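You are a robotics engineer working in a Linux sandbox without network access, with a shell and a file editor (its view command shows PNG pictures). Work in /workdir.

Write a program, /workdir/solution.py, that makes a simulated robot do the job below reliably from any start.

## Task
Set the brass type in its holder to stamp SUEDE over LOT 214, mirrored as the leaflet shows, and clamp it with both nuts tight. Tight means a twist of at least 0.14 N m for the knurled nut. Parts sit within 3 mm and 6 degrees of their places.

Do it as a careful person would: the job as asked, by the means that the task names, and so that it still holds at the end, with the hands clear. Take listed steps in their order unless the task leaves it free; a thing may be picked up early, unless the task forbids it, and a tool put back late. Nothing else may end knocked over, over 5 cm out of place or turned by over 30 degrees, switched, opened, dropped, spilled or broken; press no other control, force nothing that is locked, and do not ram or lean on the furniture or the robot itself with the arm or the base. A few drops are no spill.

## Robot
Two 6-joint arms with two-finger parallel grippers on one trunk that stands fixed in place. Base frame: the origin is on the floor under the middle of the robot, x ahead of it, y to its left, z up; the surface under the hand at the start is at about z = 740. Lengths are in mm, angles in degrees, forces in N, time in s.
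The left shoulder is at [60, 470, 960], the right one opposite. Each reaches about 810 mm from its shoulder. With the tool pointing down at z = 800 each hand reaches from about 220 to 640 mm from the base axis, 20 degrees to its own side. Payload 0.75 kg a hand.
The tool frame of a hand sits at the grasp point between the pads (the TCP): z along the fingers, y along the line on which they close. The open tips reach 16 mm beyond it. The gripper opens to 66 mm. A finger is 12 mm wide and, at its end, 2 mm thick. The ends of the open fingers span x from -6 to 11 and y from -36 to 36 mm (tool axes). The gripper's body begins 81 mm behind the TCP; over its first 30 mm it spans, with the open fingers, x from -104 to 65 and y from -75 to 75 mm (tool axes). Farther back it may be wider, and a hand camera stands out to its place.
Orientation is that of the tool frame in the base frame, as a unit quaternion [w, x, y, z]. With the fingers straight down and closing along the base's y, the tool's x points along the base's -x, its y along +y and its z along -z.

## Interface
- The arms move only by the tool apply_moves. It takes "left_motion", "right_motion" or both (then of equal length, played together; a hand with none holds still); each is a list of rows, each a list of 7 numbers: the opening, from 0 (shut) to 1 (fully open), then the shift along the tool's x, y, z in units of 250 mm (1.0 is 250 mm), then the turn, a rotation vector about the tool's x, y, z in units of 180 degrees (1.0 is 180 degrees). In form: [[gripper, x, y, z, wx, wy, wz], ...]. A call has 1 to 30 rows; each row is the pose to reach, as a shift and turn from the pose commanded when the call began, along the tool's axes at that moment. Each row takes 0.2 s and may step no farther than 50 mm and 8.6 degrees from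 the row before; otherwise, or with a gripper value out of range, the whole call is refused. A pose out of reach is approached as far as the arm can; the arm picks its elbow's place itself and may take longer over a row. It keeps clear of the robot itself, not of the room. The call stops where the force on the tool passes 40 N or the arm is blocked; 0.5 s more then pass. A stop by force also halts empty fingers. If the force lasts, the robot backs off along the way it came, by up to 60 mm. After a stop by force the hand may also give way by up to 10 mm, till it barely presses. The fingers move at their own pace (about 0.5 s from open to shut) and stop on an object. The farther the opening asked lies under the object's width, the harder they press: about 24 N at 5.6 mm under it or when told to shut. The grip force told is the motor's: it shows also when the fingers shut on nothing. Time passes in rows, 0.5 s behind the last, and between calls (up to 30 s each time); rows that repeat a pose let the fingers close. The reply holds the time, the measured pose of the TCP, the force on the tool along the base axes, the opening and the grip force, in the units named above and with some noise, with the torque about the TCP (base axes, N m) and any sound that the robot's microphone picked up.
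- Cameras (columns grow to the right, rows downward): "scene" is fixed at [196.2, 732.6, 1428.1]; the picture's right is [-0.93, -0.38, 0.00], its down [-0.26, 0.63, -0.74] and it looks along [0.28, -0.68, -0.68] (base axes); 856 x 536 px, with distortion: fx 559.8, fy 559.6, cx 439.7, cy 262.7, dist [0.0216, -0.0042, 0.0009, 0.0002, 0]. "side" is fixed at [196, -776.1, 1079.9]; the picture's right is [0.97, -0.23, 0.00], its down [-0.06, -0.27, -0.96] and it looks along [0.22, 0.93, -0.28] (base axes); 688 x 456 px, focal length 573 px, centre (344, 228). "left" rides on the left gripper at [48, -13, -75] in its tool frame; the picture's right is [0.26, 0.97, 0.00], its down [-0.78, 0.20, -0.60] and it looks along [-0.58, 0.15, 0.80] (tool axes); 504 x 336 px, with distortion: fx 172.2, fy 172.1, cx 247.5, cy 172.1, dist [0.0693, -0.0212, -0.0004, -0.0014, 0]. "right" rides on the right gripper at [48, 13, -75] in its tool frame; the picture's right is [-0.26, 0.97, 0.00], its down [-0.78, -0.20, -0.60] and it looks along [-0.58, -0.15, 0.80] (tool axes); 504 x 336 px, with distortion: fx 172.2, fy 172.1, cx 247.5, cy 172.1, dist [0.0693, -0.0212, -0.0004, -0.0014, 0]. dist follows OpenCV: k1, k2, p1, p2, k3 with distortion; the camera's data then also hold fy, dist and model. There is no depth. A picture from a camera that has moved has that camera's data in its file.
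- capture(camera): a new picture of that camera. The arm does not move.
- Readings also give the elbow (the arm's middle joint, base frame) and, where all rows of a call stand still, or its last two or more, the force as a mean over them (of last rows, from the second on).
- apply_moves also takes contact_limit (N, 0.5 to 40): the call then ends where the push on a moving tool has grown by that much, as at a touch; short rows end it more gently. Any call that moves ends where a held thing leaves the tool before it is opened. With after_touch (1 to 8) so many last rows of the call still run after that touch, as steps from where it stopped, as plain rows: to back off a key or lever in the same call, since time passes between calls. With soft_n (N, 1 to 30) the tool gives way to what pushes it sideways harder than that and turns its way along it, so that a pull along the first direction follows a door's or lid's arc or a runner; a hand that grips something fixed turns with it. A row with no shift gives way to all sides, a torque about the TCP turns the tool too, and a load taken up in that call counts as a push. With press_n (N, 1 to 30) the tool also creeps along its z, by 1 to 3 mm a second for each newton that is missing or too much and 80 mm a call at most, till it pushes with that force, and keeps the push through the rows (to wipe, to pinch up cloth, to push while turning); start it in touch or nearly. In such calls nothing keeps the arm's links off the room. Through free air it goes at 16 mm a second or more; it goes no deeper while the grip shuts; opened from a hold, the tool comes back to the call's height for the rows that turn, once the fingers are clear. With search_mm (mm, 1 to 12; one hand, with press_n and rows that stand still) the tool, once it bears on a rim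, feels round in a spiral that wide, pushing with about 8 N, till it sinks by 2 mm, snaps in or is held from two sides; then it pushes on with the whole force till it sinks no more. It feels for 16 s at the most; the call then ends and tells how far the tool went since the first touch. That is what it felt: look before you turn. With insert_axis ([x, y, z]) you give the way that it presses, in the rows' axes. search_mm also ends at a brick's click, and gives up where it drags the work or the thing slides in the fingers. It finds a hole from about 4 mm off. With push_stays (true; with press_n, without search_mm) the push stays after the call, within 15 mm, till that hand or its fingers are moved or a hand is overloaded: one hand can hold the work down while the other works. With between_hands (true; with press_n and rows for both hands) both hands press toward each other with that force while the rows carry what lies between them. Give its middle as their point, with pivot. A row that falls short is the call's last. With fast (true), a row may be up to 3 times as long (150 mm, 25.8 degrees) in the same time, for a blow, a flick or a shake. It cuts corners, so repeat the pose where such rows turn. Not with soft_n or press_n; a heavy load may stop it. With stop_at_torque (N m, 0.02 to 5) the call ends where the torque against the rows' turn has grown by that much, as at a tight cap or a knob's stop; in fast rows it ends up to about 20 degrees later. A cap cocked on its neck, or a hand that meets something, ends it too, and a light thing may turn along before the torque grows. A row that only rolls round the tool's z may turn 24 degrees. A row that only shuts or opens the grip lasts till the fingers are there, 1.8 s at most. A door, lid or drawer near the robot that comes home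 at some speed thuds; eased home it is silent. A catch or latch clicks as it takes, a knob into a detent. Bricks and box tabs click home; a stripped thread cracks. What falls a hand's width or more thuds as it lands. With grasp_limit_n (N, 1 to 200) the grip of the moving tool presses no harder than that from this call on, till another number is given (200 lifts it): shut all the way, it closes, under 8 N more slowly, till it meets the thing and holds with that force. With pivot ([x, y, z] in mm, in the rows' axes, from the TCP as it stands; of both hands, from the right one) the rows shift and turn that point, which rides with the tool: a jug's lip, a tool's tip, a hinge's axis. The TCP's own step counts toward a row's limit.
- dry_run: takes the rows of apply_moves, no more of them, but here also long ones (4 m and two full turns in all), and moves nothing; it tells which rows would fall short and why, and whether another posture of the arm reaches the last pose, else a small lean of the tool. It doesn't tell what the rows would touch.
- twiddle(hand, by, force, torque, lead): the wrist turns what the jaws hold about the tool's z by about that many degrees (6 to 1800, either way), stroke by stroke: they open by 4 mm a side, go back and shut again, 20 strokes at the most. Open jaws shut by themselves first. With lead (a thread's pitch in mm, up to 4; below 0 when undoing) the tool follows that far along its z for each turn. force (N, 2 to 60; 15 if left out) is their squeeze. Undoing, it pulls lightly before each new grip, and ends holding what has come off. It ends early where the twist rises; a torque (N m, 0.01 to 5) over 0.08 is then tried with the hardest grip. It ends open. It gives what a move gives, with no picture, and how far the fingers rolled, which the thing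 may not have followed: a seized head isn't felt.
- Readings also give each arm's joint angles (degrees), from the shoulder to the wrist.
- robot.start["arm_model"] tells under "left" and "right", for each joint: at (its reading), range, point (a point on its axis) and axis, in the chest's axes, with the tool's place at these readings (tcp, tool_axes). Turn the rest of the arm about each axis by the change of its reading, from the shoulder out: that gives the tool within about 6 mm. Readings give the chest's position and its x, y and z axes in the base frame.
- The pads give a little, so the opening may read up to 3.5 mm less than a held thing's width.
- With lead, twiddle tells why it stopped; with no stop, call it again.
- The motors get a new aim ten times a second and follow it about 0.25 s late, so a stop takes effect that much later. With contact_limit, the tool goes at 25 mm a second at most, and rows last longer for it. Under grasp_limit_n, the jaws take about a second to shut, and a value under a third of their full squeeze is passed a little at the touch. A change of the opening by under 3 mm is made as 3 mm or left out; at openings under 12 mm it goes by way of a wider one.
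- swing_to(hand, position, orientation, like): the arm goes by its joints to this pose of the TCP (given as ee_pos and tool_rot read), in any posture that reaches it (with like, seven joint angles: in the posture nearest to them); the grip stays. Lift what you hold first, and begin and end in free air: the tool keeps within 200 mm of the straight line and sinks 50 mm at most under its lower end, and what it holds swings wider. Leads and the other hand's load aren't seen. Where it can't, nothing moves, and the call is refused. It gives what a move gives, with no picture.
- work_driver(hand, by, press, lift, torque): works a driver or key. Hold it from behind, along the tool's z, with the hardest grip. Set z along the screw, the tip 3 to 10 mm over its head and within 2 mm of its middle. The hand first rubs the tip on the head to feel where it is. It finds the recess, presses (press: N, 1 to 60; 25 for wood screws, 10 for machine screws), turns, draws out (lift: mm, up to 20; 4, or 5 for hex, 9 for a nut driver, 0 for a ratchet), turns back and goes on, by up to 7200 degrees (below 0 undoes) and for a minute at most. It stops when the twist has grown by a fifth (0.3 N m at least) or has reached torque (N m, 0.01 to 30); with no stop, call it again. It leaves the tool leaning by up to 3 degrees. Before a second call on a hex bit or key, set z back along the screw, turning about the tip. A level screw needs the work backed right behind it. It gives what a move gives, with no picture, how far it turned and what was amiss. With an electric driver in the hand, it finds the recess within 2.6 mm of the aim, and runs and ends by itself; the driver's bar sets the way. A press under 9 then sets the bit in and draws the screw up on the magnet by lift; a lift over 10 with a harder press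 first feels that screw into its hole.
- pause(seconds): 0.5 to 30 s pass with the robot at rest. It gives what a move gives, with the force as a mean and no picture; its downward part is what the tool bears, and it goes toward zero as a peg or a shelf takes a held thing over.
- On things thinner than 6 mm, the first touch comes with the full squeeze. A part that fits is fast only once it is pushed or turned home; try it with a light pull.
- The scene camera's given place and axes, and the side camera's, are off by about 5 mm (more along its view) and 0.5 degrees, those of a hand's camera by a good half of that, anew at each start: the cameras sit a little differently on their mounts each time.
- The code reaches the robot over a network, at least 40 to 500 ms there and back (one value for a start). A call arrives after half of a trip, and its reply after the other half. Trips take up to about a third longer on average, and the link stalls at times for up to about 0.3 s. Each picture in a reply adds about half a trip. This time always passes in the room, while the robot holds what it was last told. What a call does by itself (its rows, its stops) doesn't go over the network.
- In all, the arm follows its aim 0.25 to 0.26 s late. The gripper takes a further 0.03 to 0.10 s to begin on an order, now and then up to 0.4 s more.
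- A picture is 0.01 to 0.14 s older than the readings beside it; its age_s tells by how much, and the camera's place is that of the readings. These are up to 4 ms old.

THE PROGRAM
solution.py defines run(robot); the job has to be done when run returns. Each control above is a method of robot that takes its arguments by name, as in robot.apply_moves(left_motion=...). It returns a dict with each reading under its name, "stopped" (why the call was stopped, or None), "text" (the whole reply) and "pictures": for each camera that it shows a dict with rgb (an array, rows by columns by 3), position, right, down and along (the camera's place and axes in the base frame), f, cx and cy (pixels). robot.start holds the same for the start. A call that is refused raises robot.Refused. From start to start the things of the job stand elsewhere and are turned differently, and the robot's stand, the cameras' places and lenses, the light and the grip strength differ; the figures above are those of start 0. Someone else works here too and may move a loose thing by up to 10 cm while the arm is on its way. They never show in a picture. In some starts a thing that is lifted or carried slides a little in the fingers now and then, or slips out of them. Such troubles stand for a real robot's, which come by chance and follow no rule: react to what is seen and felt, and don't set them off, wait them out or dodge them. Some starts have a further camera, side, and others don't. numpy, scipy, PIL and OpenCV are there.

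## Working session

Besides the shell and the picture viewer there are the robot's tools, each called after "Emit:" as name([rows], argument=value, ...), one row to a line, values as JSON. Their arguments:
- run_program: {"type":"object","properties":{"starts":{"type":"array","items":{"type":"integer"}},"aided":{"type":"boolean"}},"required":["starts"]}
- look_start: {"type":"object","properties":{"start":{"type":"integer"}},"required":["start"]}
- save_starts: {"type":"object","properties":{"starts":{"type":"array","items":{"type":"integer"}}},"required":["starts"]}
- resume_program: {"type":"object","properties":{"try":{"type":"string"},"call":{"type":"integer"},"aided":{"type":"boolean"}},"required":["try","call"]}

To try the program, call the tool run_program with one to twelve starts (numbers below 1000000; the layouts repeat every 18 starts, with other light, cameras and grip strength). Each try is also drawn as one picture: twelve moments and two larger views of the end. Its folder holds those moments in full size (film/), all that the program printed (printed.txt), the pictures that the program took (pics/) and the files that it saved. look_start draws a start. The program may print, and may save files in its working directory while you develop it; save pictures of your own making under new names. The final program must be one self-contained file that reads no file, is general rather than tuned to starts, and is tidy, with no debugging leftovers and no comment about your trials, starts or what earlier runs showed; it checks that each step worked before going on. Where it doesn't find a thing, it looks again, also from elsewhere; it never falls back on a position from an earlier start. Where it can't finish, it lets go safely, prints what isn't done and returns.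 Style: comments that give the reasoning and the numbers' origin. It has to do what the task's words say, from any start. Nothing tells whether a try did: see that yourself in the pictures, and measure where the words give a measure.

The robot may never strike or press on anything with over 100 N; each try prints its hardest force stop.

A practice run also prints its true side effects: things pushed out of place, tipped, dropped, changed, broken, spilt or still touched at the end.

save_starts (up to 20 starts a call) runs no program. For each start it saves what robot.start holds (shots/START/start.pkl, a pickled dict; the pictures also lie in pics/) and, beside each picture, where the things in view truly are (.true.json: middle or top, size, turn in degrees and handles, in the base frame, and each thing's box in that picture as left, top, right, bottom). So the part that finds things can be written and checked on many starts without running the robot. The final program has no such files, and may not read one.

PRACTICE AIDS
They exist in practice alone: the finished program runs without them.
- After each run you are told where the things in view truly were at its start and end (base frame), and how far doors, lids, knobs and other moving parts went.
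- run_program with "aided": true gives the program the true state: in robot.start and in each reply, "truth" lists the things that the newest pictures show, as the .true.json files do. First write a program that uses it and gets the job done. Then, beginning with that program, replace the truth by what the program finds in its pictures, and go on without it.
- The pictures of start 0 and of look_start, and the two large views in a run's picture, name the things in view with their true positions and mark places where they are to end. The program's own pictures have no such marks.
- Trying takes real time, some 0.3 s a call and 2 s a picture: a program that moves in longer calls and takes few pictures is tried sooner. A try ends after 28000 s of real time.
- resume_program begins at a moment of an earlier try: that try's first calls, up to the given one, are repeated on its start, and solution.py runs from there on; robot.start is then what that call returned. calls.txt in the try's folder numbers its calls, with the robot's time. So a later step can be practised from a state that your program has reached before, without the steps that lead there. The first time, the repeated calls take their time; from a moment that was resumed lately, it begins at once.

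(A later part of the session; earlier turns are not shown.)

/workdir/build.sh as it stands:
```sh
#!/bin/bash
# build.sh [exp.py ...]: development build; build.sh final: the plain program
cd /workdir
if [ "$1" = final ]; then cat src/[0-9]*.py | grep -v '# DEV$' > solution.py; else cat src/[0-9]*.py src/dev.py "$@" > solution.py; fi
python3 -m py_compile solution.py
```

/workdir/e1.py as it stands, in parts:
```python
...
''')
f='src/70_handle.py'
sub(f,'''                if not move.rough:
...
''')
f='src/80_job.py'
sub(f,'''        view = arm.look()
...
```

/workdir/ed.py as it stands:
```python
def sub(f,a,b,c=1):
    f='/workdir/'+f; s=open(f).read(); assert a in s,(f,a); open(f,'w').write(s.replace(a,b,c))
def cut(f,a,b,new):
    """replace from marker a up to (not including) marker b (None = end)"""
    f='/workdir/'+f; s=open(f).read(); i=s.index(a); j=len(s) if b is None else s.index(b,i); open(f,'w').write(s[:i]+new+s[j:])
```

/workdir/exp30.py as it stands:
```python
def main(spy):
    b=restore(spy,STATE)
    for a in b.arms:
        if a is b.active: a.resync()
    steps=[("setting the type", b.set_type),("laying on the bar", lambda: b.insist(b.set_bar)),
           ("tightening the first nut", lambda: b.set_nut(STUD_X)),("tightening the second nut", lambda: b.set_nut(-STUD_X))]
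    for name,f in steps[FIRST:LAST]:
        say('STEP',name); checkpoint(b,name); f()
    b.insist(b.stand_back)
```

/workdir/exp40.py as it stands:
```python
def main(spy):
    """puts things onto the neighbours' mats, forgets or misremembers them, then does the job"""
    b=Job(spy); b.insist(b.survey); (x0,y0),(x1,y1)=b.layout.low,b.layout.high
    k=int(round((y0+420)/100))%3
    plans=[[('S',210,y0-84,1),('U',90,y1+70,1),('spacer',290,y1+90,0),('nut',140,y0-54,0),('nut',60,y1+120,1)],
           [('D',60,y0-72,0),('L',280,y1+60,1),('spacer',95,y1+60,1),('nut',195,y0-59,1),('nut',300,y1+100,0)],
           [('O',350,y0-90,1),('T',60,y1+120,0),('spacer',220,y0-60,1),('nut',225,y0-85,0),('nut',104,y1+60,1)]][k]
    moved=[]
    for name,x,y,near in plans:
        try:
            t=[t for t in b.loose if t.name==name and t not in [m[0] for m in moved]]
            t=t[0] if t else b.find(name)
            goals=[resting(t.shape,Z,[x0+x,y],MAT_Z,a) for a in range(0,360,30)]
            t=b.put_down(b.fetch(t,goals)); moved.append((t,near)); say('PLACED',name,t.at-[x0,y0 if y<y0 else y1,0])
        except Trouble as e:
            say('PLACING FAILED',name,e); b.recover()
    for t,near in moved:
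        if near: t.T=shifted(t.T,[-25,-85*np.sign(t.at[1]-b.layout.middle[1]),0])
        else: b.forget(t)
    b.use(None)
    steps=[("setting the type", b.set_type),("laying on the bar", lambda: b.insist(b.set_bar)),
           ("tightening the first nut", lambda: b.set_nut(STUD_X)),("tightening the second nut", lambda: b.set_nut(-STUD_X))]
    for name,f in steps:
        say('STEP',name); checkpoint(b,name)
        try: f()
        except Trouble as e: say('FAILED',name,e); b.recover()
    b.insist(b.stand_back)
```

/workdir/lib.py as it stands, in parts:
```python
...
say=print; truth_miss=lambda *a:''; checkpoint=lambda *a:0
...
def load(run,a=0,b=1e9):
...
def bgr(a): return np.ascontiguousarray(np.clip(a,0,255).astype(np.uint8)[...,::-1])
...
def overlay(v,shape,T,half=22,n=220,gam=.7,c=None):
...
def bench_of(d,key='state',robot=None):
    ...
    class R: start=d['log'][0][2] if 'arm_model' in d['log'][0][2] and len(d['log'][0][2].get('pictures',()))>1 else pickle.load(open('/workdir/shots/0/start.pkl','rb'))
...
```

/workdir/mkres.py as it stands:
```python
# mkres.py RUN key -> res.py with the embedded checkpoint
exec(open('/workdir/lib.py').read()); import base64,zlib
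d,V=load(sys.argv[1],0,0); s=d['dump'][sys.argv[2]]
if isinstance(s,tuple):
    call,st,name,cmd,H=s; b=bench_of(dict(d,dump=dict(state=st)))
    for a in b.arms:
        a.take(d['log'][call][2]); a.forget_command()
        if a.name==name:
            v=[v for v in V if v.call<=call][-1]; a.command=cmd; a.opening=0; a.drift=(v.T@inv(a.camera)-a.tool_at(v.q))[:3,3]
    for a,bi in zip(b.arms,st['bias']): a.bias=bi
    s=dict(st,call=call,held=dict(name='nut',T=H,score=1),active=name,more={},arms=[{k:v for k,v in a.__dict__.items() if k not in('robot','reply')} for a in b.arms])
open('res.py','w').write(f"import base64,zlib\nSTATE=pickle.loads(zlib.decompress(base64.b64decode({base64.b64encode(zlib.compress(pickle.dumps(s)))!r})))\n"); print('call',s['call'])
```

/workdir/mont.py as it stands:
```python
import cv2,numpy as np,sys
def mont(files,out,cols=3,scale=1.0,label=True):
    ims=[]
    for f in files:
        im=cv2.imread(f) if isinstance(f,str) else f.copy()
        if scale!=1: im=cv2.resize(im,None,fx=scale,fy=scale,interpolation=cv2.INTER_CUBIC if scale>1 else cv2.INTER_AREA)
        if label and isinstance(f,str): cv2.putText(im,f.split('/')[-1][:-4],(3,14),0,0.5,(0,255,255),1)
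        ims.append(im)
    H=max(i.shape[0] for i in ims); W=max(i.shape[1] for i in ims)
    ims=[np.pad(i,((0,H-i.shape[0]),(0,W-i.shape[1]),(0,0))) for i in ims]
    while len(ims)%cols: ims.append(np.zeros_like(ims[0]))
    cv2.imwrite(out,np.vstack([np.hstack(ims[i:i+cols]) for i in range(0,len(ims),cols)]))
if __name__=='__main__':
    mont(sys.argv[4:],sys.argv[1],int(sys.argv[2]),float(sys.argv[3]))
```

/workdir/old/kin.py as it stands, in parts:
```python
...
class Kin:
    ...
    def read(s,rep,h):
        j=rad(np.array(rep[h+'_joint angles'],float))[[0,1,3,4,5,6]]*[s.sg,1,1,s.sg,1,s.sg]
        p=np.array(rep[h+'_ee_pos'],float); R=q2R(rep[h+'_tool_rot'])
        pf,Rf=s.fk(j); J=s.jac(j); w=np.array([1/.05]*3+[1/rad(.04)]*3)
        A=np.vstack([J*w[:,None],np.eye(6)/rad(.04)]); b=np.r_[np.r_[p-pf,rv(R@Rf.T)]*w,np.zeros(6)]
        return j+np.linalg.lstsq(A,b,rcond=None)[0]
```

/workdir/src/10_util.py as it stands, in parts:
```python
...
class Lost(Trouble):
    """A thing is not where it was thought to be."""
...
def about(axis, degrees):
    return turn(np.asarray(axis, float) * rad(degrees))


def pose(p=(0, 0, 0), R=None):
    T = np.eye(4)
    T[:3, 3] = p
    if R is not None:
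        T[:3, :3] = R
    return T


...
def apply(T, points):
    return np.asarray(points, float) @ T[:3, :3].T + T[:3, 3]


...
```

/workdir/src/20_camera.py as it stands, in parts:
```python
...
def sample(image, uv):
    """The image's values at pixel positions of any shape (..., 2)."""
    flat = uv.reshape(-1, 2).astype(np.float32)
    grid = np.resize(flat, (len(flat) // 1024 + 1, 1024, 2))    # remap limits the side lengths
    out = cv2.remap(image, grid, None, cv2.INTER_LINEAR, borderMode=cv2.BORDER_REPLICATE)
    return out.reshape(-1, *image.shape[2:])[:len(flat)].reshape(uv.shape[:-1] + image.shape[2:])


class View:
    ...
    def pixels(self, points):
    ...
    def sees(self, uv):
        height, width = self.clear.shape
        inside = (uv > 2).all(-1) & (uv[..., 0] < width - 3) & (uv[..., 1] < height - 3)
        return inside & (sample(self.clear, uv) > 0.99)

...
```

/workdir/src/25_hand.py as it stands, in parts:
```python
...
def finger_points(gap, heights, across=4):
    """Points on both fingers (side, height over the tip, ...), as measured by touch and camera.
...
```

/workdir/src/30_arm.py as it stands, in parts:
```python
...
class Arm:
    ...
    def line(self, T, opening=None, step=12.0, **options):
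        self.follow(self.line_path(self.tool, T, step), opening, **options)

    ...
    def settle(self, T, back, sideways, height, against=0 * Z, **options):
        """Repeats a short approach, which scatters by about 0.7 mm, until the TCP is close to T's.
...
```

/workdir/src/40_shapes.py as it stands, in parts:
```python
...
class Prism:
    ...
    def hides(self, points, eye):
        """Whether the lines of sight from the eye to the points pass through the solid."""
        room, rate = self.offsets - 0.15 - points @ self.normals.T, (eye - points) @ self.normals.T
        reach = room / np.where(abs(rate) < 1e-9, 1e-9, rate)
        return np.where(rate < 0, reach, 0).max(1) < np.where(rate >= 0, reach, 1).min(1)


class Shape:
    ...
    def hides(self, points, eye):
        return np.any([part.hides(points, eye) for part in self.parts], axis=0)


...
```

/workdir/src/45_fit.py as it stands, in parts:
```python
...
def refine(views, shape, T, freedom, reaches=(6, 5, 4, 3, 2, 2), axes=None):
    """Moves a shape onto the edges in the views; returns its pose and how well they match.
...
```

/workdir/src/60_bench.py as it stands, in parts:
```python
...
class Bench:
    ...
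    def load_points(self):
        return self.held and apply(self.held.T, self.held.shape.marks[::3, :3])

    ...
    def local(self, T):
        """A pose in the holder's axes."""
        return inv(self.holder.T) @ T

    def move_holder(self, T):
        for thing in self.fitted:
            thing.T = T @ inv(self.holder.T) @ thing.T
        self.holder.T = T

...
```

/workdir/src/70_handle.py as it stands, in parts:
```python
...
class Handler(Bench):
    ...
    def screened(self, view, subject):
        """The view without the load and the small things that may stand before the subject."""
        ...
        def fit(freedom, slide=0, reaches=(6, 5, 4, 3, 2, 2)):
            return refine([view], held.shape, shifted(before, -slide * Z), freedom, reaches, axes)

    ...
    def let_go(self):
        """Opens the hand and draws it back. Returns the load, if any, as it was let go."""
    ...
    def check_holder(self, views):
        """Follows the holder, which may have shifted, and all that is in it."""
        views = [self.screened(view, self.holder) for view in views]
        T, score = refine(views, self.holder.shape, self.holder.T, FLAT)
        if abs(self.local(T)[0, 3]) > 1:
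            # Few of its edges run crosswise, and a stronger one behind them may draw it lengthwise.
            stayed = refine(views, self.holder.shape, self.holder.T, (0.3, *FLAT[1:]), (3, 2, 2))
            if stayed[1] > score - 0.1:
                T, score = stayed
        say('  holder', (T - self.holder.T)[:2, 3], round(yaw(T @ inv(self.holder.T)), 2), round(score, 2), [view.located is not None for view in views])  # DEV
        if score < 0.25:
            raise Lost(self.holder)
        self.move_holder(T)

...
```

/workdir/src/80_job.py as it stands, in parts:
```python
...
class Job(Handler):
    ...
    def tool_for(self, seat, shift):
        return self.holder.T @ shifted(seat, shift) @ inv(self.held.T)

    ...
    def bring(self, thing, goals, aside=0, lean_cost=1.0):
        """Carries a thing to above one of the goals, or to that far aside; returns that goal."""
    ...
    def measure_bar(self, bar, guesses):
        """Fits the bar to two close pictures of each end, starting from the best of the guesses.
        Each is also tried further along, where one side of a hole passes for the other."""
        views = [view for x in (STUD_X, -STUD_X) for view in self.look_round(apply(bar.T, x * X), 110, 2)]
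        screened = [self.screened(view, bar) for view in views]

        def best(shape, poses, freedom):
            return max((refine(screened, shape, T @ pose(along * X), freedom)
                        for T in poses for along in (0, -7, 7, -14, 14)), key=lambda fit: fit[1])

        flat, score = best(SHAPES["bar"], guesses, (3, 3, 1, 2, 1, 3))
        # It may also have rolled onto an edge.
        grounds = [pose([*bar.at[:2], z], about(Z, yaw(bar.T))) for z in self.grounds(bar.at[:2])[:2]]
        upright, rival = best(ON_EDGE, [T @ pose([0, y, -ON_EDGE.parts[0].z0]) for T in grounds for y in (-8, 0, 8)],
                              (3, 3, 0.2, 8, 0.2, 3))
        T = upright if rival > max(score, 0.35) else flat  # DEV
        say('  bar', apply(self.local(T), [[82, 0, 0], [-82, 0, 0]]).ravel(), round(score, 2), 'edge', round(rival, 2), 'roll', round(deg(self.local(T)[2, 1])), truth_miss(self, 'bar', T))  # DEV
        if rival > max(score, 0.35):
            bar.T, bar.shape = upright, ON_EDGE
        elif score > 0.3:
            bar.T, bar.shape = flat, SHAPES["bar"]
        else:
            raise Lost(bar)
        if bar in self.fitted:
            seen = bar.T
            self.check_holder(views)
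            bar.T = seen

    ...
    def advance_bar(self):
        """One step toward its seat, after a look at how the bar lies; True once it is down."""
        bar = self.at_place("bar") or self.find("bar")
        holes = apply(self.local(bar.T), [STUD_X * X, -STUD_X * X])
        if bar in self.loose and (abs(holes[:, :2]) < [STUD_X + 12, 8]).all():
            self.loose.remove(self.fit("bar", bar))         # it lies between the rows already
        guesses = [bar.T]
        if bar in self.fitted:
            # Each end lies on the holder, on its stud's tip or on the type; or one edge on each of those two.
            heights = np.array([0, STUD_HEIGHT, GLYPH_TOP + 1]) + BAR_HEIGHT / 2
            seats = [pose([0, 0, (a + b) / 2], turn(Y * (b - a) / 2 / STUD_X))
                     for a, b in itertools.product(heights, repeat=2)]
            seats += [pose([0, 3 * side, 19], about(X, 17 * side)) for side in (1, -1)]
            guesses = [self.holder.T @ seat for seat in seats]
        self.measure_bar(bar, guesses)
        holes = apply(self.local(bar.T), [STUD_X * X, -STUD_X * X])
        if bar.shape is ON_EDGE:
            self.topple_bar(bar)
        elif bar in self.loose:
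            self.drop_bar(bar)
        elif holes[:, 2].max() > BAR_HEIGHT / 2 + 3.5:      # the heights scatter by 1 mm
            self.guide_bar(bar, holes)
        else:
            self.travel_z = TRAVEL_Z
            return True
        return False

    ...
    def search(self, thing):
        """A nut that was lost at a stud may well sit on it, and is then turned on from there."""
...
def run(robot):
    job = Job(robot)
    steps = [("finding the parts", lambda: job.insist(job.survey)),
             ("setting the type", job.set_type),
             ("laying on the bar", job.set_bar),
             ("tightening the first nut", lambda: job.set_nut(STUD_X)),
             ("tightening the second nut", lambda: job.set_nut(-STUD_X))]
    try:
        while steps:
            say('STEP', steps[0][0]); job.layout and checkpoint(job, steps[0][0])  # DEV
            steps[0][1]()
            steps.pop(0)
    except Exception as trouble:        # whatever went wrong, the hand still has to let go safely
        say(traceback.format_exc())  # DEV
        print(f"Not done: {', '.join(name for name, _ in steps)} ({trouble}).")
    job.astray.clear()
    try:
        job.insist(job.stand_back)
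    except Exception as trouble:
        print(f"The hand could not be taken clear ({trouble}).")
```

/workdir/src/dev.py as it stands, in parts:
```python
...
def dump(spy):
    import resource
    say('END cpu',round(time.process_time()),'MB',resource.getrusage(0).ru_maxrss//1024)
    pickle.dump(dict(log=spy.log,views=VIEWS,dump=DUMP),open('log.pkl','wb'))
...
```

```bash
cd /workdir && sed -n '/^\[1889/,/^\[1950/p' runs/061_start127/say.txt | cut -c1-140 | head -20; cat > m100.py <<'E'
exec(open('/workdir/lib.py').read()); import re
def one(f):
    out=[]; L=open(f).read().split('\n'); run=f[5:-8]; dropped=False
    for i,l in enumerate(L):
        dropped|='drop from' in l
        if '  bar [' in l and (not dropped or ('127' in f and l.startswith('[1824'))):
            c=int(l[1:].split()[0]); d,Vs=load(run,c-14,c); Vs=Vs[-4:]
            if 'laying on the bar' not in d['dump']: continue
            b=bench_of(d,'laying on the bar'); bar=[t for t in b.loose if t.name=='bar'][0]; g=[bar.T]
            if dropped:
                b.loose.remove(bar); b.fitted.append(bar); bar.T=b.holder.T@pose([0,0,21])
                g=[b.holder.T@pose([0,3*s,19],about(X,17*s)) for s in(1,-1)]+[b.holder.T@pose([0,0,z]) for z in(16.5,21)]
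            it=iter([Vs[:2],Vs[2:]]); b.look_round=lambda *a:next(it); got=[]
            globals()['say']=lambda *a:got.append(a)
            t=time.time()
            try: b.measure_bar(bar,g)
            except Lost: pass
            a=got[0]; print(run,c,a[2],a[4],a[6],f'{time.time()-t:.1f}s',a[1] if dropped else '',end=' | ')
for f in sorted(glob.glob('runs/05[4-9]*/say.txt')+glob.glob('runs/061*/say.txt')): one(f)
E
python3 m100.py
```

```text
[1889 4148s]   bar [ 82.26  -0.08  19.86 -81.73   1.06  20.29] 0.58 true[-0.52 10.31 -0.12] yaw -0 tilt 0/0
[1889 4148s]   holder [0.03 0.18] 0.03 0.21 [True, True, True, True]
[1889 4148s] TROUBLE the holder is not where it was expected
[1950 4258s]   bar [ 81.17  -0.81   2.81 -82.82   1.05   2.55] 0.22 true[-0.26  6.9   7.44] yaw -1 tilt 2/0
054_start23 439 0.65 0.3 0 0.4s  | 054_start36 559 0.54 0.21 -1 0.4s  | 054_start39 715 0.59 0.31 0 0.4s  | 054_start39 753 0.22 0.21 0 0.2s  | 054_start42 487 0.49 0.3 -1 0.4s  | 054_start42 529 0.16 0.15 0 0.0s  | 054_start42 545 0.16 0.23 0 0.3s  | 054_start42 561 0.14 0.2 0 0.2s  | 054_start42 577 0.19 0.26 -1 0.2s  | 054_start42 593 0.22 0.38 18 0.3s  | 054_start42 609 0.32 0.36 5 0.1s  | 054_start53 596 0.48 0.25 -1 0.4s  | 054_start53 622 0.14 0.09 0 0.2s  | 055_start55 493 0.66 0.29 -1 0.3s  | 055_start56 448 0.56 0.25 -1 0.3s  | 055_start62 403 0.6 0.28 -1 0.4s  | 055_start64 1222 0.5 0.23 -2 0.3s  | 055_start67 445 0.59 0.29 -1 0.4s  | 058_start58 354 0.58 0.27 -1 0.3s  | 058_start61 379 0.54 0.31 0 0.3s  | 058_start63 342 0.46 0.21 0 0.3s  | 058_start65 392 0.62 0.34 1 0.4s  | 058_start66 442 0.54 0.24 -1 0.3s  | 058_start82 437 0.56 0.24 0 0.3s  | 059_start57 521 0.5 0.28 -2 0.4s  | 059_start57 552 0.2 0.22 0 0.2s  | 059_start60 506 0.61 0.28 -1 0.3s  | 059_start68 506 0.51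 0.24 -1 0.3s  | 059_start69 460 0.63 0.21 -1 0.3s  | 059_start70 480 0.44 0.27 -1 0.3s  | 059_start71 520 0.56 0.25 -1 0.4s  | 061_start126 706 0.56 0.22 -1 0.3s  | 061_start127 1802 0.53 0.29 -1 0.3s  | 061_start127 1824 0.35 0.21 1 0.8s [ 80.97  -0.03  17.5  -82.98  -3.73  18.7 ] | 061_start140 695 0.53 0.23 -2 0.3s  | 
```

```bash
cd /workdir && cat > m101.py <<'E'
exec(open('/workdir/lib.py').read()); import re
d,Vs=load('061_start127',1810,1824); Vs=Vs[-4:]; b=bench_of(d,'laying on the bar'); bar=[t for t in b.loose if t.name=='bar'][0]
H,_=refine(Vs,SHAPES['holder'],b.holder.T,FLAT); b.move_holder(H)
sc=[b.screened(v,bar) for v in Vs]; R=[]
for y,z,roll in itertools.product((-6,-3,0,3),(16,19),(-25,-17,-8,0,8,17,25)):
    T,s=refine(sc,SHAPES['bar'],H@pose([0,y,z],about(X,roll)),(3,3,2,6,2,3)); L=inv(H)@T; R.append((s,y,z,roll,apply(L,[[82,0,0],[-82,0,0]]).ravel(),deg(L[2,1]),T))
R.sort(key=lambda r:-r[0])
for r in R[:5]: print(*r[:6])
print([t for t in d['log'][1824][2]['truth'] if 'bar' in t['name'] or 'holder' in t['name']])
mont([overlay(v,SHAPES['bar'],R[0][-1],40,330,c=apply(R[0][-1],(70 if k<2 else -70)*X)) for k,v in enumerate(Vs)],'tmp.png',4)
s=np.array([float(re.search(r'\] +\S+ (\S+) \[',l).group(1)) for f in glob.glob('runs/05[4-9]*/say.txt')+glob.glob('runs/061*/say.txt') for l in open(f) if '  holder [' in l]); print(len(s),np.percentile(s,[0,0.1,1,5,50]))
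E
python3 m101.py
```

```text
0.26795485989694295 -6 16 0 [ 81.28  -0.67  13.71 -82.5   -8.34  17.37] 1.3356499398481991
0.2664642385809999 -6 16 -8 [ 81.29  -0.75  13.72 -82.49  -8.31  17.34] 0.4703290114981162
0.26126842270246237 -6 16 8 [ 81.22  -0.97  13.63 -82.58  -8.31  17.39] 2.246231368143185
0.23968261707685698 -6 16 -17 [ 81.13  -0.79  13.37 -82.68  -7.88  16.9 ] -9.876323209127108
0.23850132060516405 -3 19 8 [ 81.09   0.15  17.39 -82.72  -4.14  23.92] 5.2708147640632905
[{'name': 'type holder', 'centre': [413.0, 146.0, 759.0], 'size': [196.0, 86.0, 38.0], 'yaw': 159.0, 'tilt': 0, 'foot_top_z': [740.0, 778.0]}, {'name': 'clamp bar', 'centre': [414.0, 135.0, 783.0], 'size': [190.0, 21.0, 5.0], 'yaw': 161.0, 'tilt': 17, 'foot_top_z': [777.0, 789.0]}]
1723 [0.21 0.26 0.48 0.55 0.68]
```

View /workdir/tmp.png

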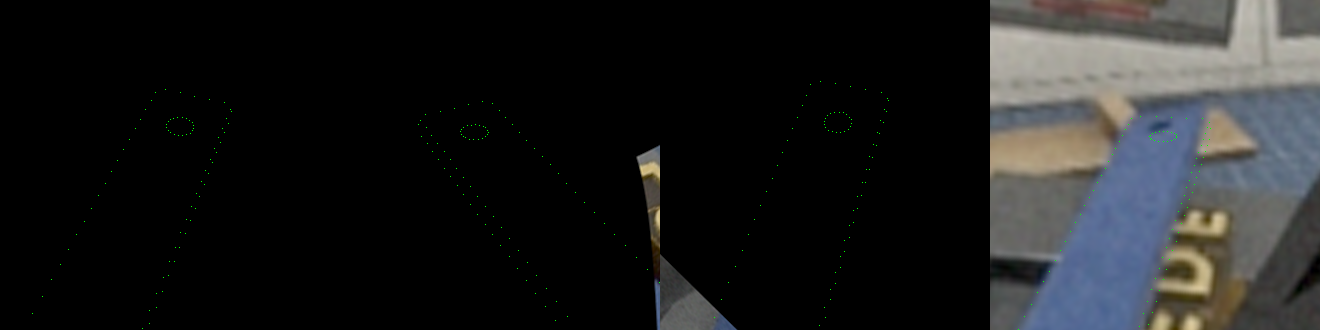

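```bash
cd /workdir && python3 - <<'E'
import glob,re
for f in sorted(glob.glob('runs/05[0-9]*/say.txt')+glob.glob('runs/061*/say.txt')):
    for l in open(f):
        if '  holder [' in l and float(re.search(r'\] +\S+ (\S+) \[',l).group(1))<0.45: print(f[5:-8],re.sub(' +',' ',l.strip())[:90])
E
python3 - <<'E'
exec(open('/workdir/ed.py').read())
sub('src/80_job.py','''        T = upright if rival > max(score, 0.35) else flat  # DEV''','''        T = upright if rival > max(score, SURE) else flat  # DEV''')
sub('src/80_job.py','''        if rival > max(score, 0.35):
            bar.T, bar.shape = upright, ON_EDGE
        elif score > 0.3:''','''        if rival > max(score, SURE):
            bar.T, bar.shape = upright, ON_EDGE
        elif score > max(rival, 0.3):''')
sub('src/80_job.py','pose([0, 3 * side, 19], about(X, 17 * side))','pose([0, 7 * side, 19], about(X, 17 * side))')
E
```

```text
055_start64 [514 1085s] holder [2.62 0.25] -0.13 0.43 [True]
055_start64 [516 1088s] holder [ 0.53 -0. ] -0.03 0.44 [True]
055_start64 [1405 2853s] holder [-0.32 0.18] 0.13 0.43 [True]
058_start61 [206 448s] holder [-0.31 0.09] 0.25 0.44 [True]
058_start61 [208 451s] holder [-0.31 -0.01] -0.51 0.42 [False]
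061_start127 [1811 3973s] holder [-0.41 -1. ] 0.04 0.32 [True]
061_start127 [1813 3975s] holder [0.25 0.59] -0.21 0.35 [True]
061_start127 [1824 3998s] holder [-0.34 -0.97] -0.7 0.25 [True, True, True, True]
061_start127 [1872 4106s] holder [-0.4 -0.97] 0.78 0.27 [True]
061_start127 [1874 4108s] holder [-0.06 -0.08] 0.29 0.26 [True]
061_start127 [1889 4148s] holder [0.03 0.18] 0.03 0.21 [True, True, True, True]
```

```bash
cd /workdir && python3 - <<'E'
exec(open('/workdir/ed.py').read())
sub('src/70_handle.py','''        if score < 0.25:
            raise Lost(self.holder)''','''        if score < 0.35:                # in its right place it gets 0.42 or more
            raise Lost(self.holder)''')
E
sed -i 's/("laying on the bar", lambda: b.insist(b.set_bar))/("laying on the bar", b.set_bar)/' exp30.py exp40.py
cat > exp41.py <<'E'
_drop=Job.drop_bar
def bad_drop(self,bar):
    if not DROPS: return _drop(self,bar)
    dx,dy,roll,spin=DROPS.pop(0); seat=self.bring(bar,[pose([0,0,32])]); arm=self.active
    seat=pose([dx,dy,32],about(Z,spin)@about(X,roll)@seat[:3,:3])
    points=np.vstack([finger_points(arm.gap+RELEASE,[0]).reshape(-1,3),self.load_points()])
    lowest=apply(self.local(self.tool_for(seat,0)),points)[:,2].min(); height=(GLYPH_TOP+1.2-lowest)*Z
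    arm.line(self.tool_for(seat,height+12*Z)); arm.settle(self.tool_for(seat,height),6*Z,0.8,1.0)
    say('  BAD DROP',dx,dy,roll,spin); self.fit('bar',self.let_go())
Job.drop_bar=bad_drop
E
cat > go41.sh <<'E'
#!/bin/bash
# go41.sh RUN "DROPS"
python3 mkres.py $1 'laying on the bar' && echo "FIRST,LAST=1,2; DROPS=$2" >> res.py && ./build.sh res.py exp30.py exp41.py
E
chmod +x go41.sh; ./go41.sh 058_start58 '[(0,4,-28,0),(0,-4,28,0),(0,3,0,0)]'
cat > sb.sh <<'E'
#!/bin/bash
d=$(ls -d /workdir/runs/* | tail -1); grep -vE "  holder|slide" $d/say.txt | sed 's/  */ /g; s/\[ /[/g' | cut -c1-150 | tail -${1:-40}
E
chmod +x sb.sh
```

```text
call 345
```

Emit:
resume_program(try="runs/058_start58", call=345, aided=true)

```text
start 58: the program ran to its end; ended at 833 s after 37 calls; force stops 0; side effects: none; picture: runs/066_start58/film.png
truly, at the start (base frame, mm): type holder middle [407.0, 170.0, 759.0], turned -90.0 degrees; brass type middle [601.0, -190.0, 753.0], turned -39.0 degrees; brass type middle [336.0, 225.0, 753.0], turned -170.0 degrees; brass type middle [527.0, 4.0, 753.0], turned -16.0 degrees; brass type middle [557.0, 503.0, 753.0], turned 151.0 degrees; brass type middle [290.0, 101.0, 753.0], turned 56.0 degrees; brass type middle [326.0, 156.0, 753.0], turned 22.0 degrees; brass type middle [291.0, 314.0, 753.0], turned 85.0 degrees; brass type middle [598.0, -115.0, 753.0], turned -171.0 degrees; spacer block middle [418.0, 302.0, 760.0], turned 172.0 degrees; brass type middle [436.0, 530.0, 753.0], turned -72.0 degrees; brass type middle [478.0, 253.0, 753.0], turned 52.0 degrees; brass type middle [301.0, -110.0, 753.0], turned 136.0 degrees; clamp bar middle [533.0, 173.0, 758.0], turned -89.0 degrees; knurled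 nut middle [308.0, 440.0, 744.0], turned -79.0 degrees; knurled nut middle [545.0, -49.0, 744.0], turned -25.0 degrees
truly, at the end (base frame, mm): type holder middle [407.0, 170.0, 759.0], turned -90.0 degrees; brass type middle [430.0, 128.0, 769.0], turned -90.0 degrees; brass type middle [430.0, 149.0, 769.0], turned -90.0 degrees; brass type middle [430.0, 211.0, 769.0], turned -90.0 degrees; brass type middle [430.0, 190.0, 769.0], turned -90.0 degrees; brass type middle [430.0, 169.0, 769.0], turned -90.0 degrees; brass type middle [391.0, 126.0, 769.0], turned -90.0 degrees; brass type middle [391.0, 142.0, 769.0], turned 90.0 degrees; brass type middle [390.0, 159.0, 769.0], turned -90.0 degrees; spacer block middle [390.0, 172.0, 766.0], turned -90.0 degrees; brass type middle [391.0, 184.0, 769.0], turned -90.0 degrees; brass type middle [391.0, 198.0, 769.0], turned -90.0 degrees; brass type middle [391.0, 212.0, 769.0], turned -90.0 degrees; clamp bar middle [410.0, 170.0, 767.0], turned -90.0 degrees; knurled nut middle [308.0, 440.0, 744.0], turned -79.0 degrees; knurled nut middle [542.0, -102.0, 744.0], turned -17.0 degrees
```

```bash
cd /workdir && ./sb.sh 50
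```

```text
[1 756s] STEP laying on the bar
[9 774s] bar [-85.24 120.72 -5.4 78.72 124.22 -5.13] 0.55 edge 0.28 roll -2 true[-0.43 -0.1 0.05] yaw 0 tilt 2/0
[12 783s] confirm bar [0.27 -0.24 0.01] 0.47 True true[-0.17 -0.34 0.06] yaw 0 tilt 2/0
[16 793s] grasp bar left lean 11 width 21.15528060038614 gap 20.7 final True [0.28 0.28 -0.2 ]
[17 793s] load bar [0. -0.05 -0. ] [0.11 0.19 -0.01] 0.48 gap 20.7 true[0.06 -0.72 -0.68] yaw 0 tilt 2/0
[21 798s] load bar [-0. 0.04 -0.33] [-0.12 0.19 0.18] 0.72 gap 20.7 true[-0.03 -0.99 0.15] yaw -0 tilt 0/2
[24 806s] BAD DROP 0 4 -28 0
[34 825s] bar [81.96 0.53 3.79 -82.03 -0.67 2.75] 0.59 edge 0.24 roll 2 true[0.02 -0.28 -0.24] yaw 0 tilt 2/0
[37 833s] END cpu 4 MB 139
```

```bash
cd /workdir && ./go41.sh 058_start58 '[(0,-6,45,0),(3,-7,42,0),(0,3,0,0)]'
```

```text
call 345
```

Emit:
resume_program(try="runs/058_start58", call=345, aided=true)

```text
start 58: the program ran to its end; ended at 1021 s after 133 calls; force stops 0; side effects: none; picture: runs/067_start58/film.png
truly, at the start (base frame, mm): type holder middle [407.0, 170.0, 759.0], turned -90.0 degrees; brass type middle [601.0, -190.0, 753.0], turned -39.0 degrees; brass type middle [336.0, 225.0, 753.0], turned -170.0 degrees; brass type middle [527.0, 4.0, 753.0], turned -16.0 degrees; brass type middle [557.0, 503.0, 753.0], turned 151.0 degrees; brass type middle [290.0, 101.0, 753.0], turned 56.0 degrees; brass type middle [326.0, 156.0, 753.0], turned 22.0 degrees; brass type middle [291.0, 314.0, 753.0], turned 85.0 degrees; brass type middle [598.0, -115.0, 753.0], turned -171.0 degrees; spacer block middle [418.0, 302.0, 760.0], turned 172.0 degrees; brass type middle [436.0, 530.0, 753.0], turned -72.0 degrees; brass type middle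 [478.0, 253.0, 753.0], turned 52.0 degrees; brass type middle [301.0, -110.0, 753.0], turned 136.0 degrees; clamp bar middle [533.0, 173.0, 758.0], turned -89.0 degrees; knurled nut middle [308.0, 440.0, 744.0], turned -79.0 degrees; knurled nut middle [545.0, -49.0, 744.0], turned -25.0 degrees
truly, at the end (base frame, mm): type holder middle [407.0, 170.0, 759.0], turned -90.0 degrees; brass type middle [430.0, 128.0, 769.0], turned -90.0 degrees; brass type middle [430.0, 149.0, 769.0], turned -90.0 degrees; brass type middle [430.0, 211.0, 769.0], turned -90.0 degrees; brass type middle [430.0, 190.0, 769.0], turned -90.0 degrees; brass type middle [430.0, 169.0, 769.0], turned -90.0 degrees; brass type middle [391.0, 126.0, 769.0], turned -90.0 degrees; brass type middle [391.0, 142.0, 769.0], turned 90.0 degrees; brass type middle [390.0, 159.0, 769.0], turned -90.0 degrees; spacer block middle [390.0, 172.0, 766.0], turned -90.0 degrees; brass type middle [391.0, 184.0, 769.0], turned -90.0 degrees; brass type middle [391.0, 198.0, 769.0], turned -90.0 degrees; brass type middle [390.0, 212.0, 769.0], turned -90.0 degrees; clamp bar middle [410.0, 170.0, 767.0], turned -90.0 degrees; knurled nut middle [308.0, 440.0, 744.0], turned -79.0 degrees; knurled nut middle [542.0, -102.0, 744.0], turned -17.0 degrees
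```

```bash
cd /workdir && ./sb.sh 60 | tail -n +7
```

```text
[20 797s] TROUBLE the left arm was stopped: out of reach
[42 836s] bar [-164.82 -188.69 -1.8 -154.79 -37.02 59.77] 0.1 edge 0.1 roll -1 true[-10.79 -110.5 48.61] yaw 75 tilt 22/0
[42 836s] TROUBLE the bar is not where it was expected
[58 869s] bar [20.71 121.59 -17. 15.4 -9.44 81.47] 0.11 edge 0.08 roll -2 true[36.18 2.67 26.66] yaw 89 tilt 37/0
[58 869s] TROUBLE the bar is not where it was expected
[74 904s] bar [-86.05 120.18 -5.33 77.92 123.51 -5.19] 0.56 edge 0.3 roll -1 true[-0.1 -0.2 0.07] yaw 0 tilt 1/0
[76 908s] confirm bar [0.06 0.4 0. ] 0.48 True true[-0.04 0.2 0.07] yaw 0 tilt 1/0
[79 916s] grasp bar left lean 11 width 21.15528060038614 gap 20.7 final True [-0.53 0.41 0.72]
[80 916s] load bar [0. -0.09 -0.01] [-0.01 0.04 -0.03] 0.5 gap 20.7 true[-0.32 -0.97 -0.64] yaw 0 tilt 1/0
[83 921s] load bar [-0. 0.03 -0.37] [-0.13 0.18 0.19] 0.73 gap 20.7 true[0.14 -1.5 0.63] yaw -0 tilt 0/1
[84 923s] TROUBLE the left arm was stopped: out of reach
[107 968s] bar [-86.01 119.7 -5.2 77.96 122.89 -4.76] 0.54 edge 0.32 roll -1 true[-0.7 -0.3 0.33] yaw 0 tilt 1/0
[109 974s] confirm bar [-0.02 0.27 0.01] 0.48 True true[-0.72 -0.03 0.33] yaw 0 tilt 1/0
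[112 981s] grasp bar left lean 11 width 21.15528060038614 gap 20.7 final True [0.41 -0.63 1.01]
[113 981s] load bar [0. -0.16 -0.11] [0.05 -0.71 -0.34] 0.49 gap 20.7 true[-0.49 -1.01 0.54] yaw 0 tilt 2/0
[116 986s] load bar [-0. 0.07 -0.31] [-0.21 0.96 -0.02] 0.73 gap 20.7 true[-0.35 -0.99 0.3 ] yaw -0 tilt 1/2
[120 995s] BAD DROP 0 3 0 0
[130 1012s] bar [81.75 -0.17 2.88 -82.25 0.01 3.06] 0.54 edge 0.28 roll 0 true[-0.02 -0.04 -0.58] yaw -0 tilt 0/0
[133 1021s] END cpu 15 MB 175
```

```bash
cd /workdir && cat > m102.py <<'E'
exec(open('/workdir/lib.py').read())
d,V=load('067_start58',22,70); print([v.call for v in V])
ims=[]
for v in V:
    im=bgr(v.rgb); cv2.putText(im,str(v.call),(3,14),0,.5,(0,255,255)); ims.append(im)
G=[[0,1,2],[7,8,9]]
mont([ims[i] for g in G for i in g]+[cv2.cvtColor(V[i].classes['blue'],cv2.COLOR_GRAY2BGR) for i in G[0]],'tmp.png',3)
E
python3 m102.py; grep -n "def painted" -A22 src/50_find.py; grep -n "def best_place" -A22 src/50_find.py;  grep -n "def plan_of" -A22 src/55_layout.py
```

```text
[30, 32, 34, 36, 38, 40, 42, 46, 48, 50, 52, 54, 56, 58, 62, 64, 66, 68, 70]
15:    def painted(self, views, material, z, screen=None):
16-        """The share of a material at height z; near and steep views count most."""
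17-        points, total, weight = self.at_height(z), 0, 1e-12
18-        for view in views:
19-            uv, sight = view.pixels(points), view.eye - points
20-            w = view.sees(uv) * (100 * sight[..., 2] / (sight ** 2).sum(-1)) ** 4
21-            if screen:
22-                w *= ~screen.hides(points.reshape(-1, 3), view.eye).reshape(w.shape)
23-            total, weight = total + w * sample(view.classes[material], uv), weight + w
24-        return (total / weight / 255).astype(np.float32)
25-
26-    def mean_over(self, shares, outline):
27-        """For each cell, the mean of the shares within an outline about it."""
28-        half = int(abs(outline).max() / self.cell) + 1
29-        kernel = np.zeros((2 * half + 1, 2 * half + 1), np.uint8)
30-        cv2.fillPoly(kernel, [np.int32((outline / self.cell + half) * 16)], 1, shift=4)
31-        return cv2.filter2D(shares, -1, np.float32(kernel / kernel.sum()), borderType=cv2.BORDER_CONSTANT)
32-
33-    def best_place(self, patches, yaws, allowed, z):
34-        """The pose at which patches (shares, weight, x0, x1, y0, y1) sum highest, and that sum."""
35-        best = -np.inf, None
36-        for degrees in yaws:
37-            R = about(Z, degrees)
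33:    def best_place(self, patches, yaws, allowed, z):
34-        """The pose at which patches (shares, weight, x0, x1, y0, y1) sum highest, and that sum."""
35-        best = -np.inf, None
36-        for degrees in yaws:
37-            R = about(Z, degrees)
38-            score = allowed * sum(weight * self.mean_over(shares, rectangle(*span) @ R[:2, :2].T)
39-                                  for shares, weight, *span in patches)
40-            if score.max() > best[0]:
41-                best = score.max(), pose([*self.xy.reshape(-1, 2)[score.argmax()], z], R)
42-        return best[::-1]
43-
44-    def spots(self, layers, allowed, least):
45-        """Places, best first, where a patch the size of a piece stands out in one of the layers."""
46-        score, ring = 0, circle(44, corners=16)
47-        for shares in layers:
48-            round_it = np.array([self.mean_over(shares, circle(10, *xy)) for xy in ring])
49-            strip = np.minimum(round_it[:8], round_it[8:]).max(0)       # goes on at both sides
50-            score = np.maximum(score, self.mean_over(shares, circle(16)) - np.maximum(round_it.mean(0), strip))
51-        score = cv2.GaussianBlur(score, (0, 0), 3 / self.cell)
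52-        peaks = allowed & (score > least) & (score == ndimage.maximum_filter(score, int(24 / self.cell)))
53-        return list(self.xy[peaks][np.argsort(-score[peaks])])
54-
55-
70:    def plan_of(self, zone, cell):
71-        """A raster with room round a zone, and its cells in that zone that nothing fixed takes up."""
72-        plan = Plan(self.low - [30, zone[1] + 35], self.high + [0, zone[1] + 35], cell)
73-        x, y = plan.xy.transpose(2, 0, 1)
74-        beyond = np.maximum(self.low[1] - y, y - self.high[1])
75-        local = apply(inv(self.front), plan.at_height(MAT_Z))
76-        return plan, np.all([x > self.low[0] + 6, x < self.high[0] - 30, beyond > zone[0], beyond < zone[1],
77-                             (local[..., 0] < -12) | (abs(local[..., 1]) > 220),
78-                             *(thing.beside(plan.xy) > 3 for thing in self.fixtures if thing.name == "room")], 0)
79-
80-    def inside_board(self, xy):
81-        """How far points lie within a board's outline; negative outside."""
82-        return np.max([-board.beside(xy) for board in self.boards] + [np.full(np.shape(xy)[:-1], -99)], axis=0)
83-
84-    def find_holder(self, views):
85-        plan, free = self.plan_of((-np.inf, 0), 2.0)
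86-        red, grey = (plan.painted(views, name, HOLDER_TOP, self.leaflet) for name in ("red", "grey"))
87-        T, score = plan.best_place([(red, 1, -40, 40, -43, -35), (grey, 0.5, -95, 95, -30, 38)],
88-                                   range(0, 360, 5), free, HOLDER_TOP)
89-        T, match = refine(views, SHAPES["holder"], T, FLAT)
90-        return Thing("holder", T, score=match) if score > 0.6 else None
91-
92-    def find_bar(self, views):
```

View /workdir/tmp.png

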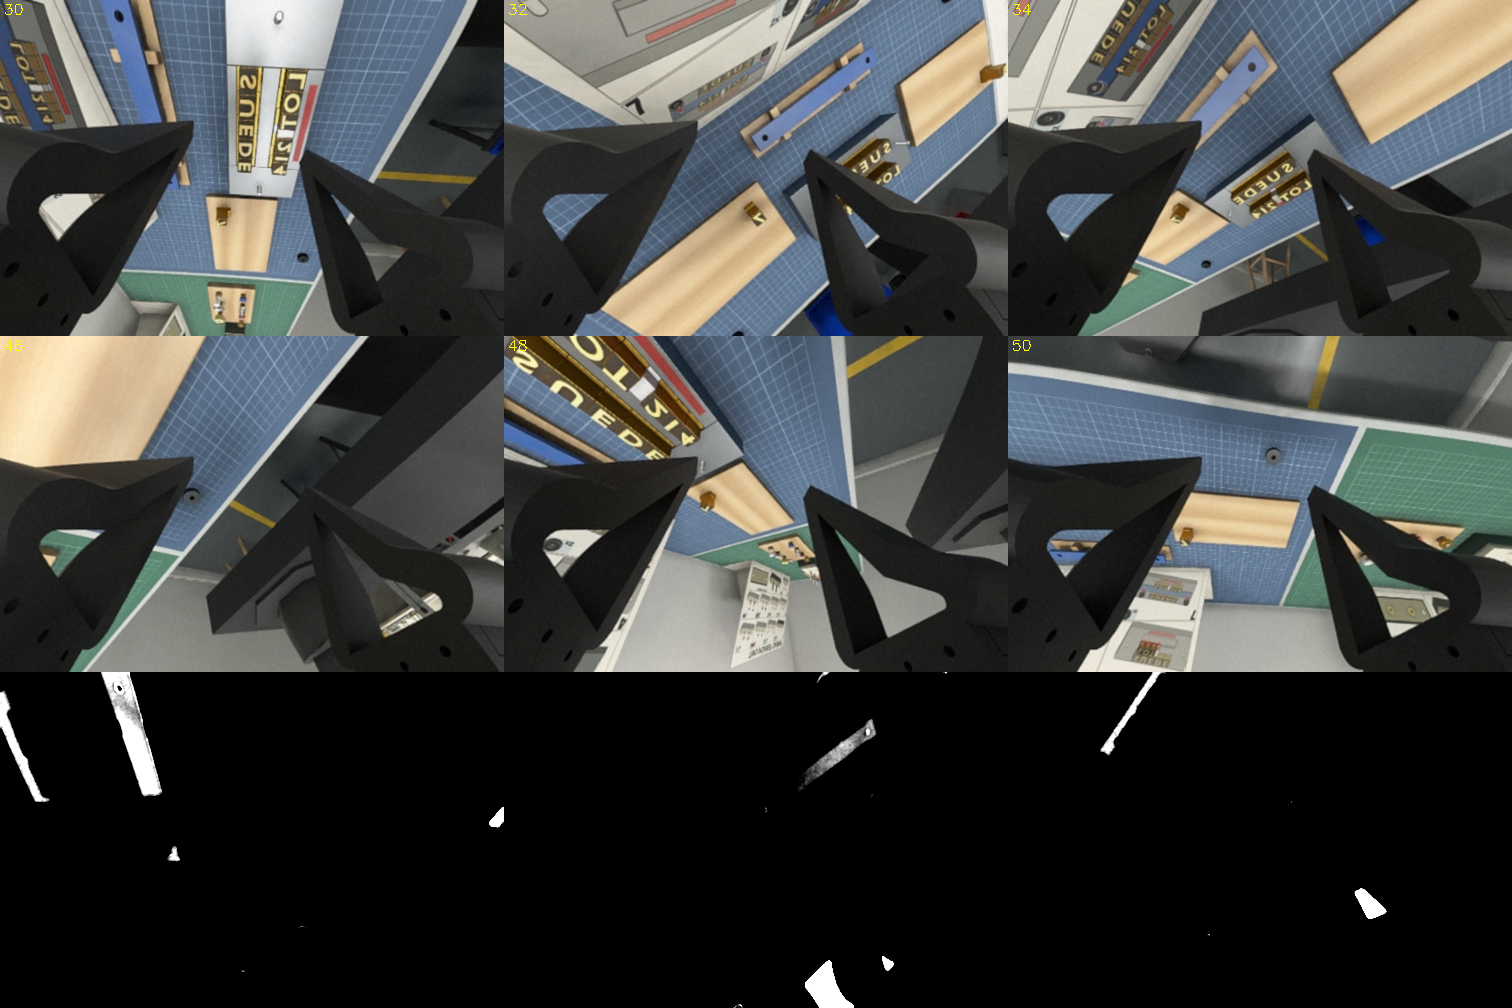

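```bash
cd /workdir && cat > m103.py <<'E'
exec(open('/workdir/lib.py').read()); import re
bar=[];mat=[];grey=[]
for f in sorted(glob.glob('runs/05[4-9]*/say.txt')+glob.glob('runs/061_start1[24][06]/say.txt')):
    run=f[5:-8]; d=pickle.load(open(f[:-7]+'log.pkl','rb'))
    if 'laying on the bar' not in d['dump'] or 'setting the type' not in d['dump']: continue
    s=d['dump']['setting the type']; d,V=load(run,0,s['call']); b=bench_of(d,'setting the type'); B=[t for t in b.loose if t.name=='bar'][0]
    P=apply(B.T,[(x,y,2.5) for x in range(-70,71,10) for y in(-5,0,5)]); M=apply(b.holder.T,[(x,y,-23.7) for x in range(-90,91,7) for y in(-85,-75,75,85)]); G=apply(b.holder.T,[(x,y,0) for x in(-70,-60,60,70) for y in(-25,0,25)])
    for v in V:
        c=cv2.GaussianBlur(v.rgb,(0,0),1.0)+6
        for pts,out in((P,bar),(M,mat),(G,grey)):
            uv=v.pixels(pts); k=v.sees(uv)&(norm(pts-v.eye,axis=1)<280)&~b.layout.leaflet.hides(pts,v.eye)
            if k.sum()>5:
                x=sample(c,uv[k])
                if out is mat: x=x[sample(v.classes['mat'],uv[k])>200]
                out.append(x)
bar,mat,grey=map(np.vstack,(bar,mat,grey)); pickle.dump((bar,mat,grey),open('cols.pkl','wb'))
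im=np.full((600,600,3),255,np.uint8)
for x,col in((mat,(0,160,0)),(bar,(255,0,0)),(grey,(0,0,255))):
    for r,g,b_ in x[::max(1,len(x)//5000)]:
        i,j=int(599-(b_/g-0.85)*600),int((r/g-0.6)*1200)
        if 0<=i<600 and 0<=j<600: im[i,j]=col
for t in np.arange(.6,1.1,.1): cv2.putText(im,f'{t:.1f}',(int((t-.6)*1200),595),0,.4,0)
for t in np.arange(.9,1.85,.1): cv2.putText(im,f'{t:.1f}',(0,int(599-(t-.85)*600)),0,.4,0)
cv2.imwrite('tmp.png',im); print(len(bar),len(mat),len(grey))
E
python3 m103.py
```

```text
3663 12721 1745
```

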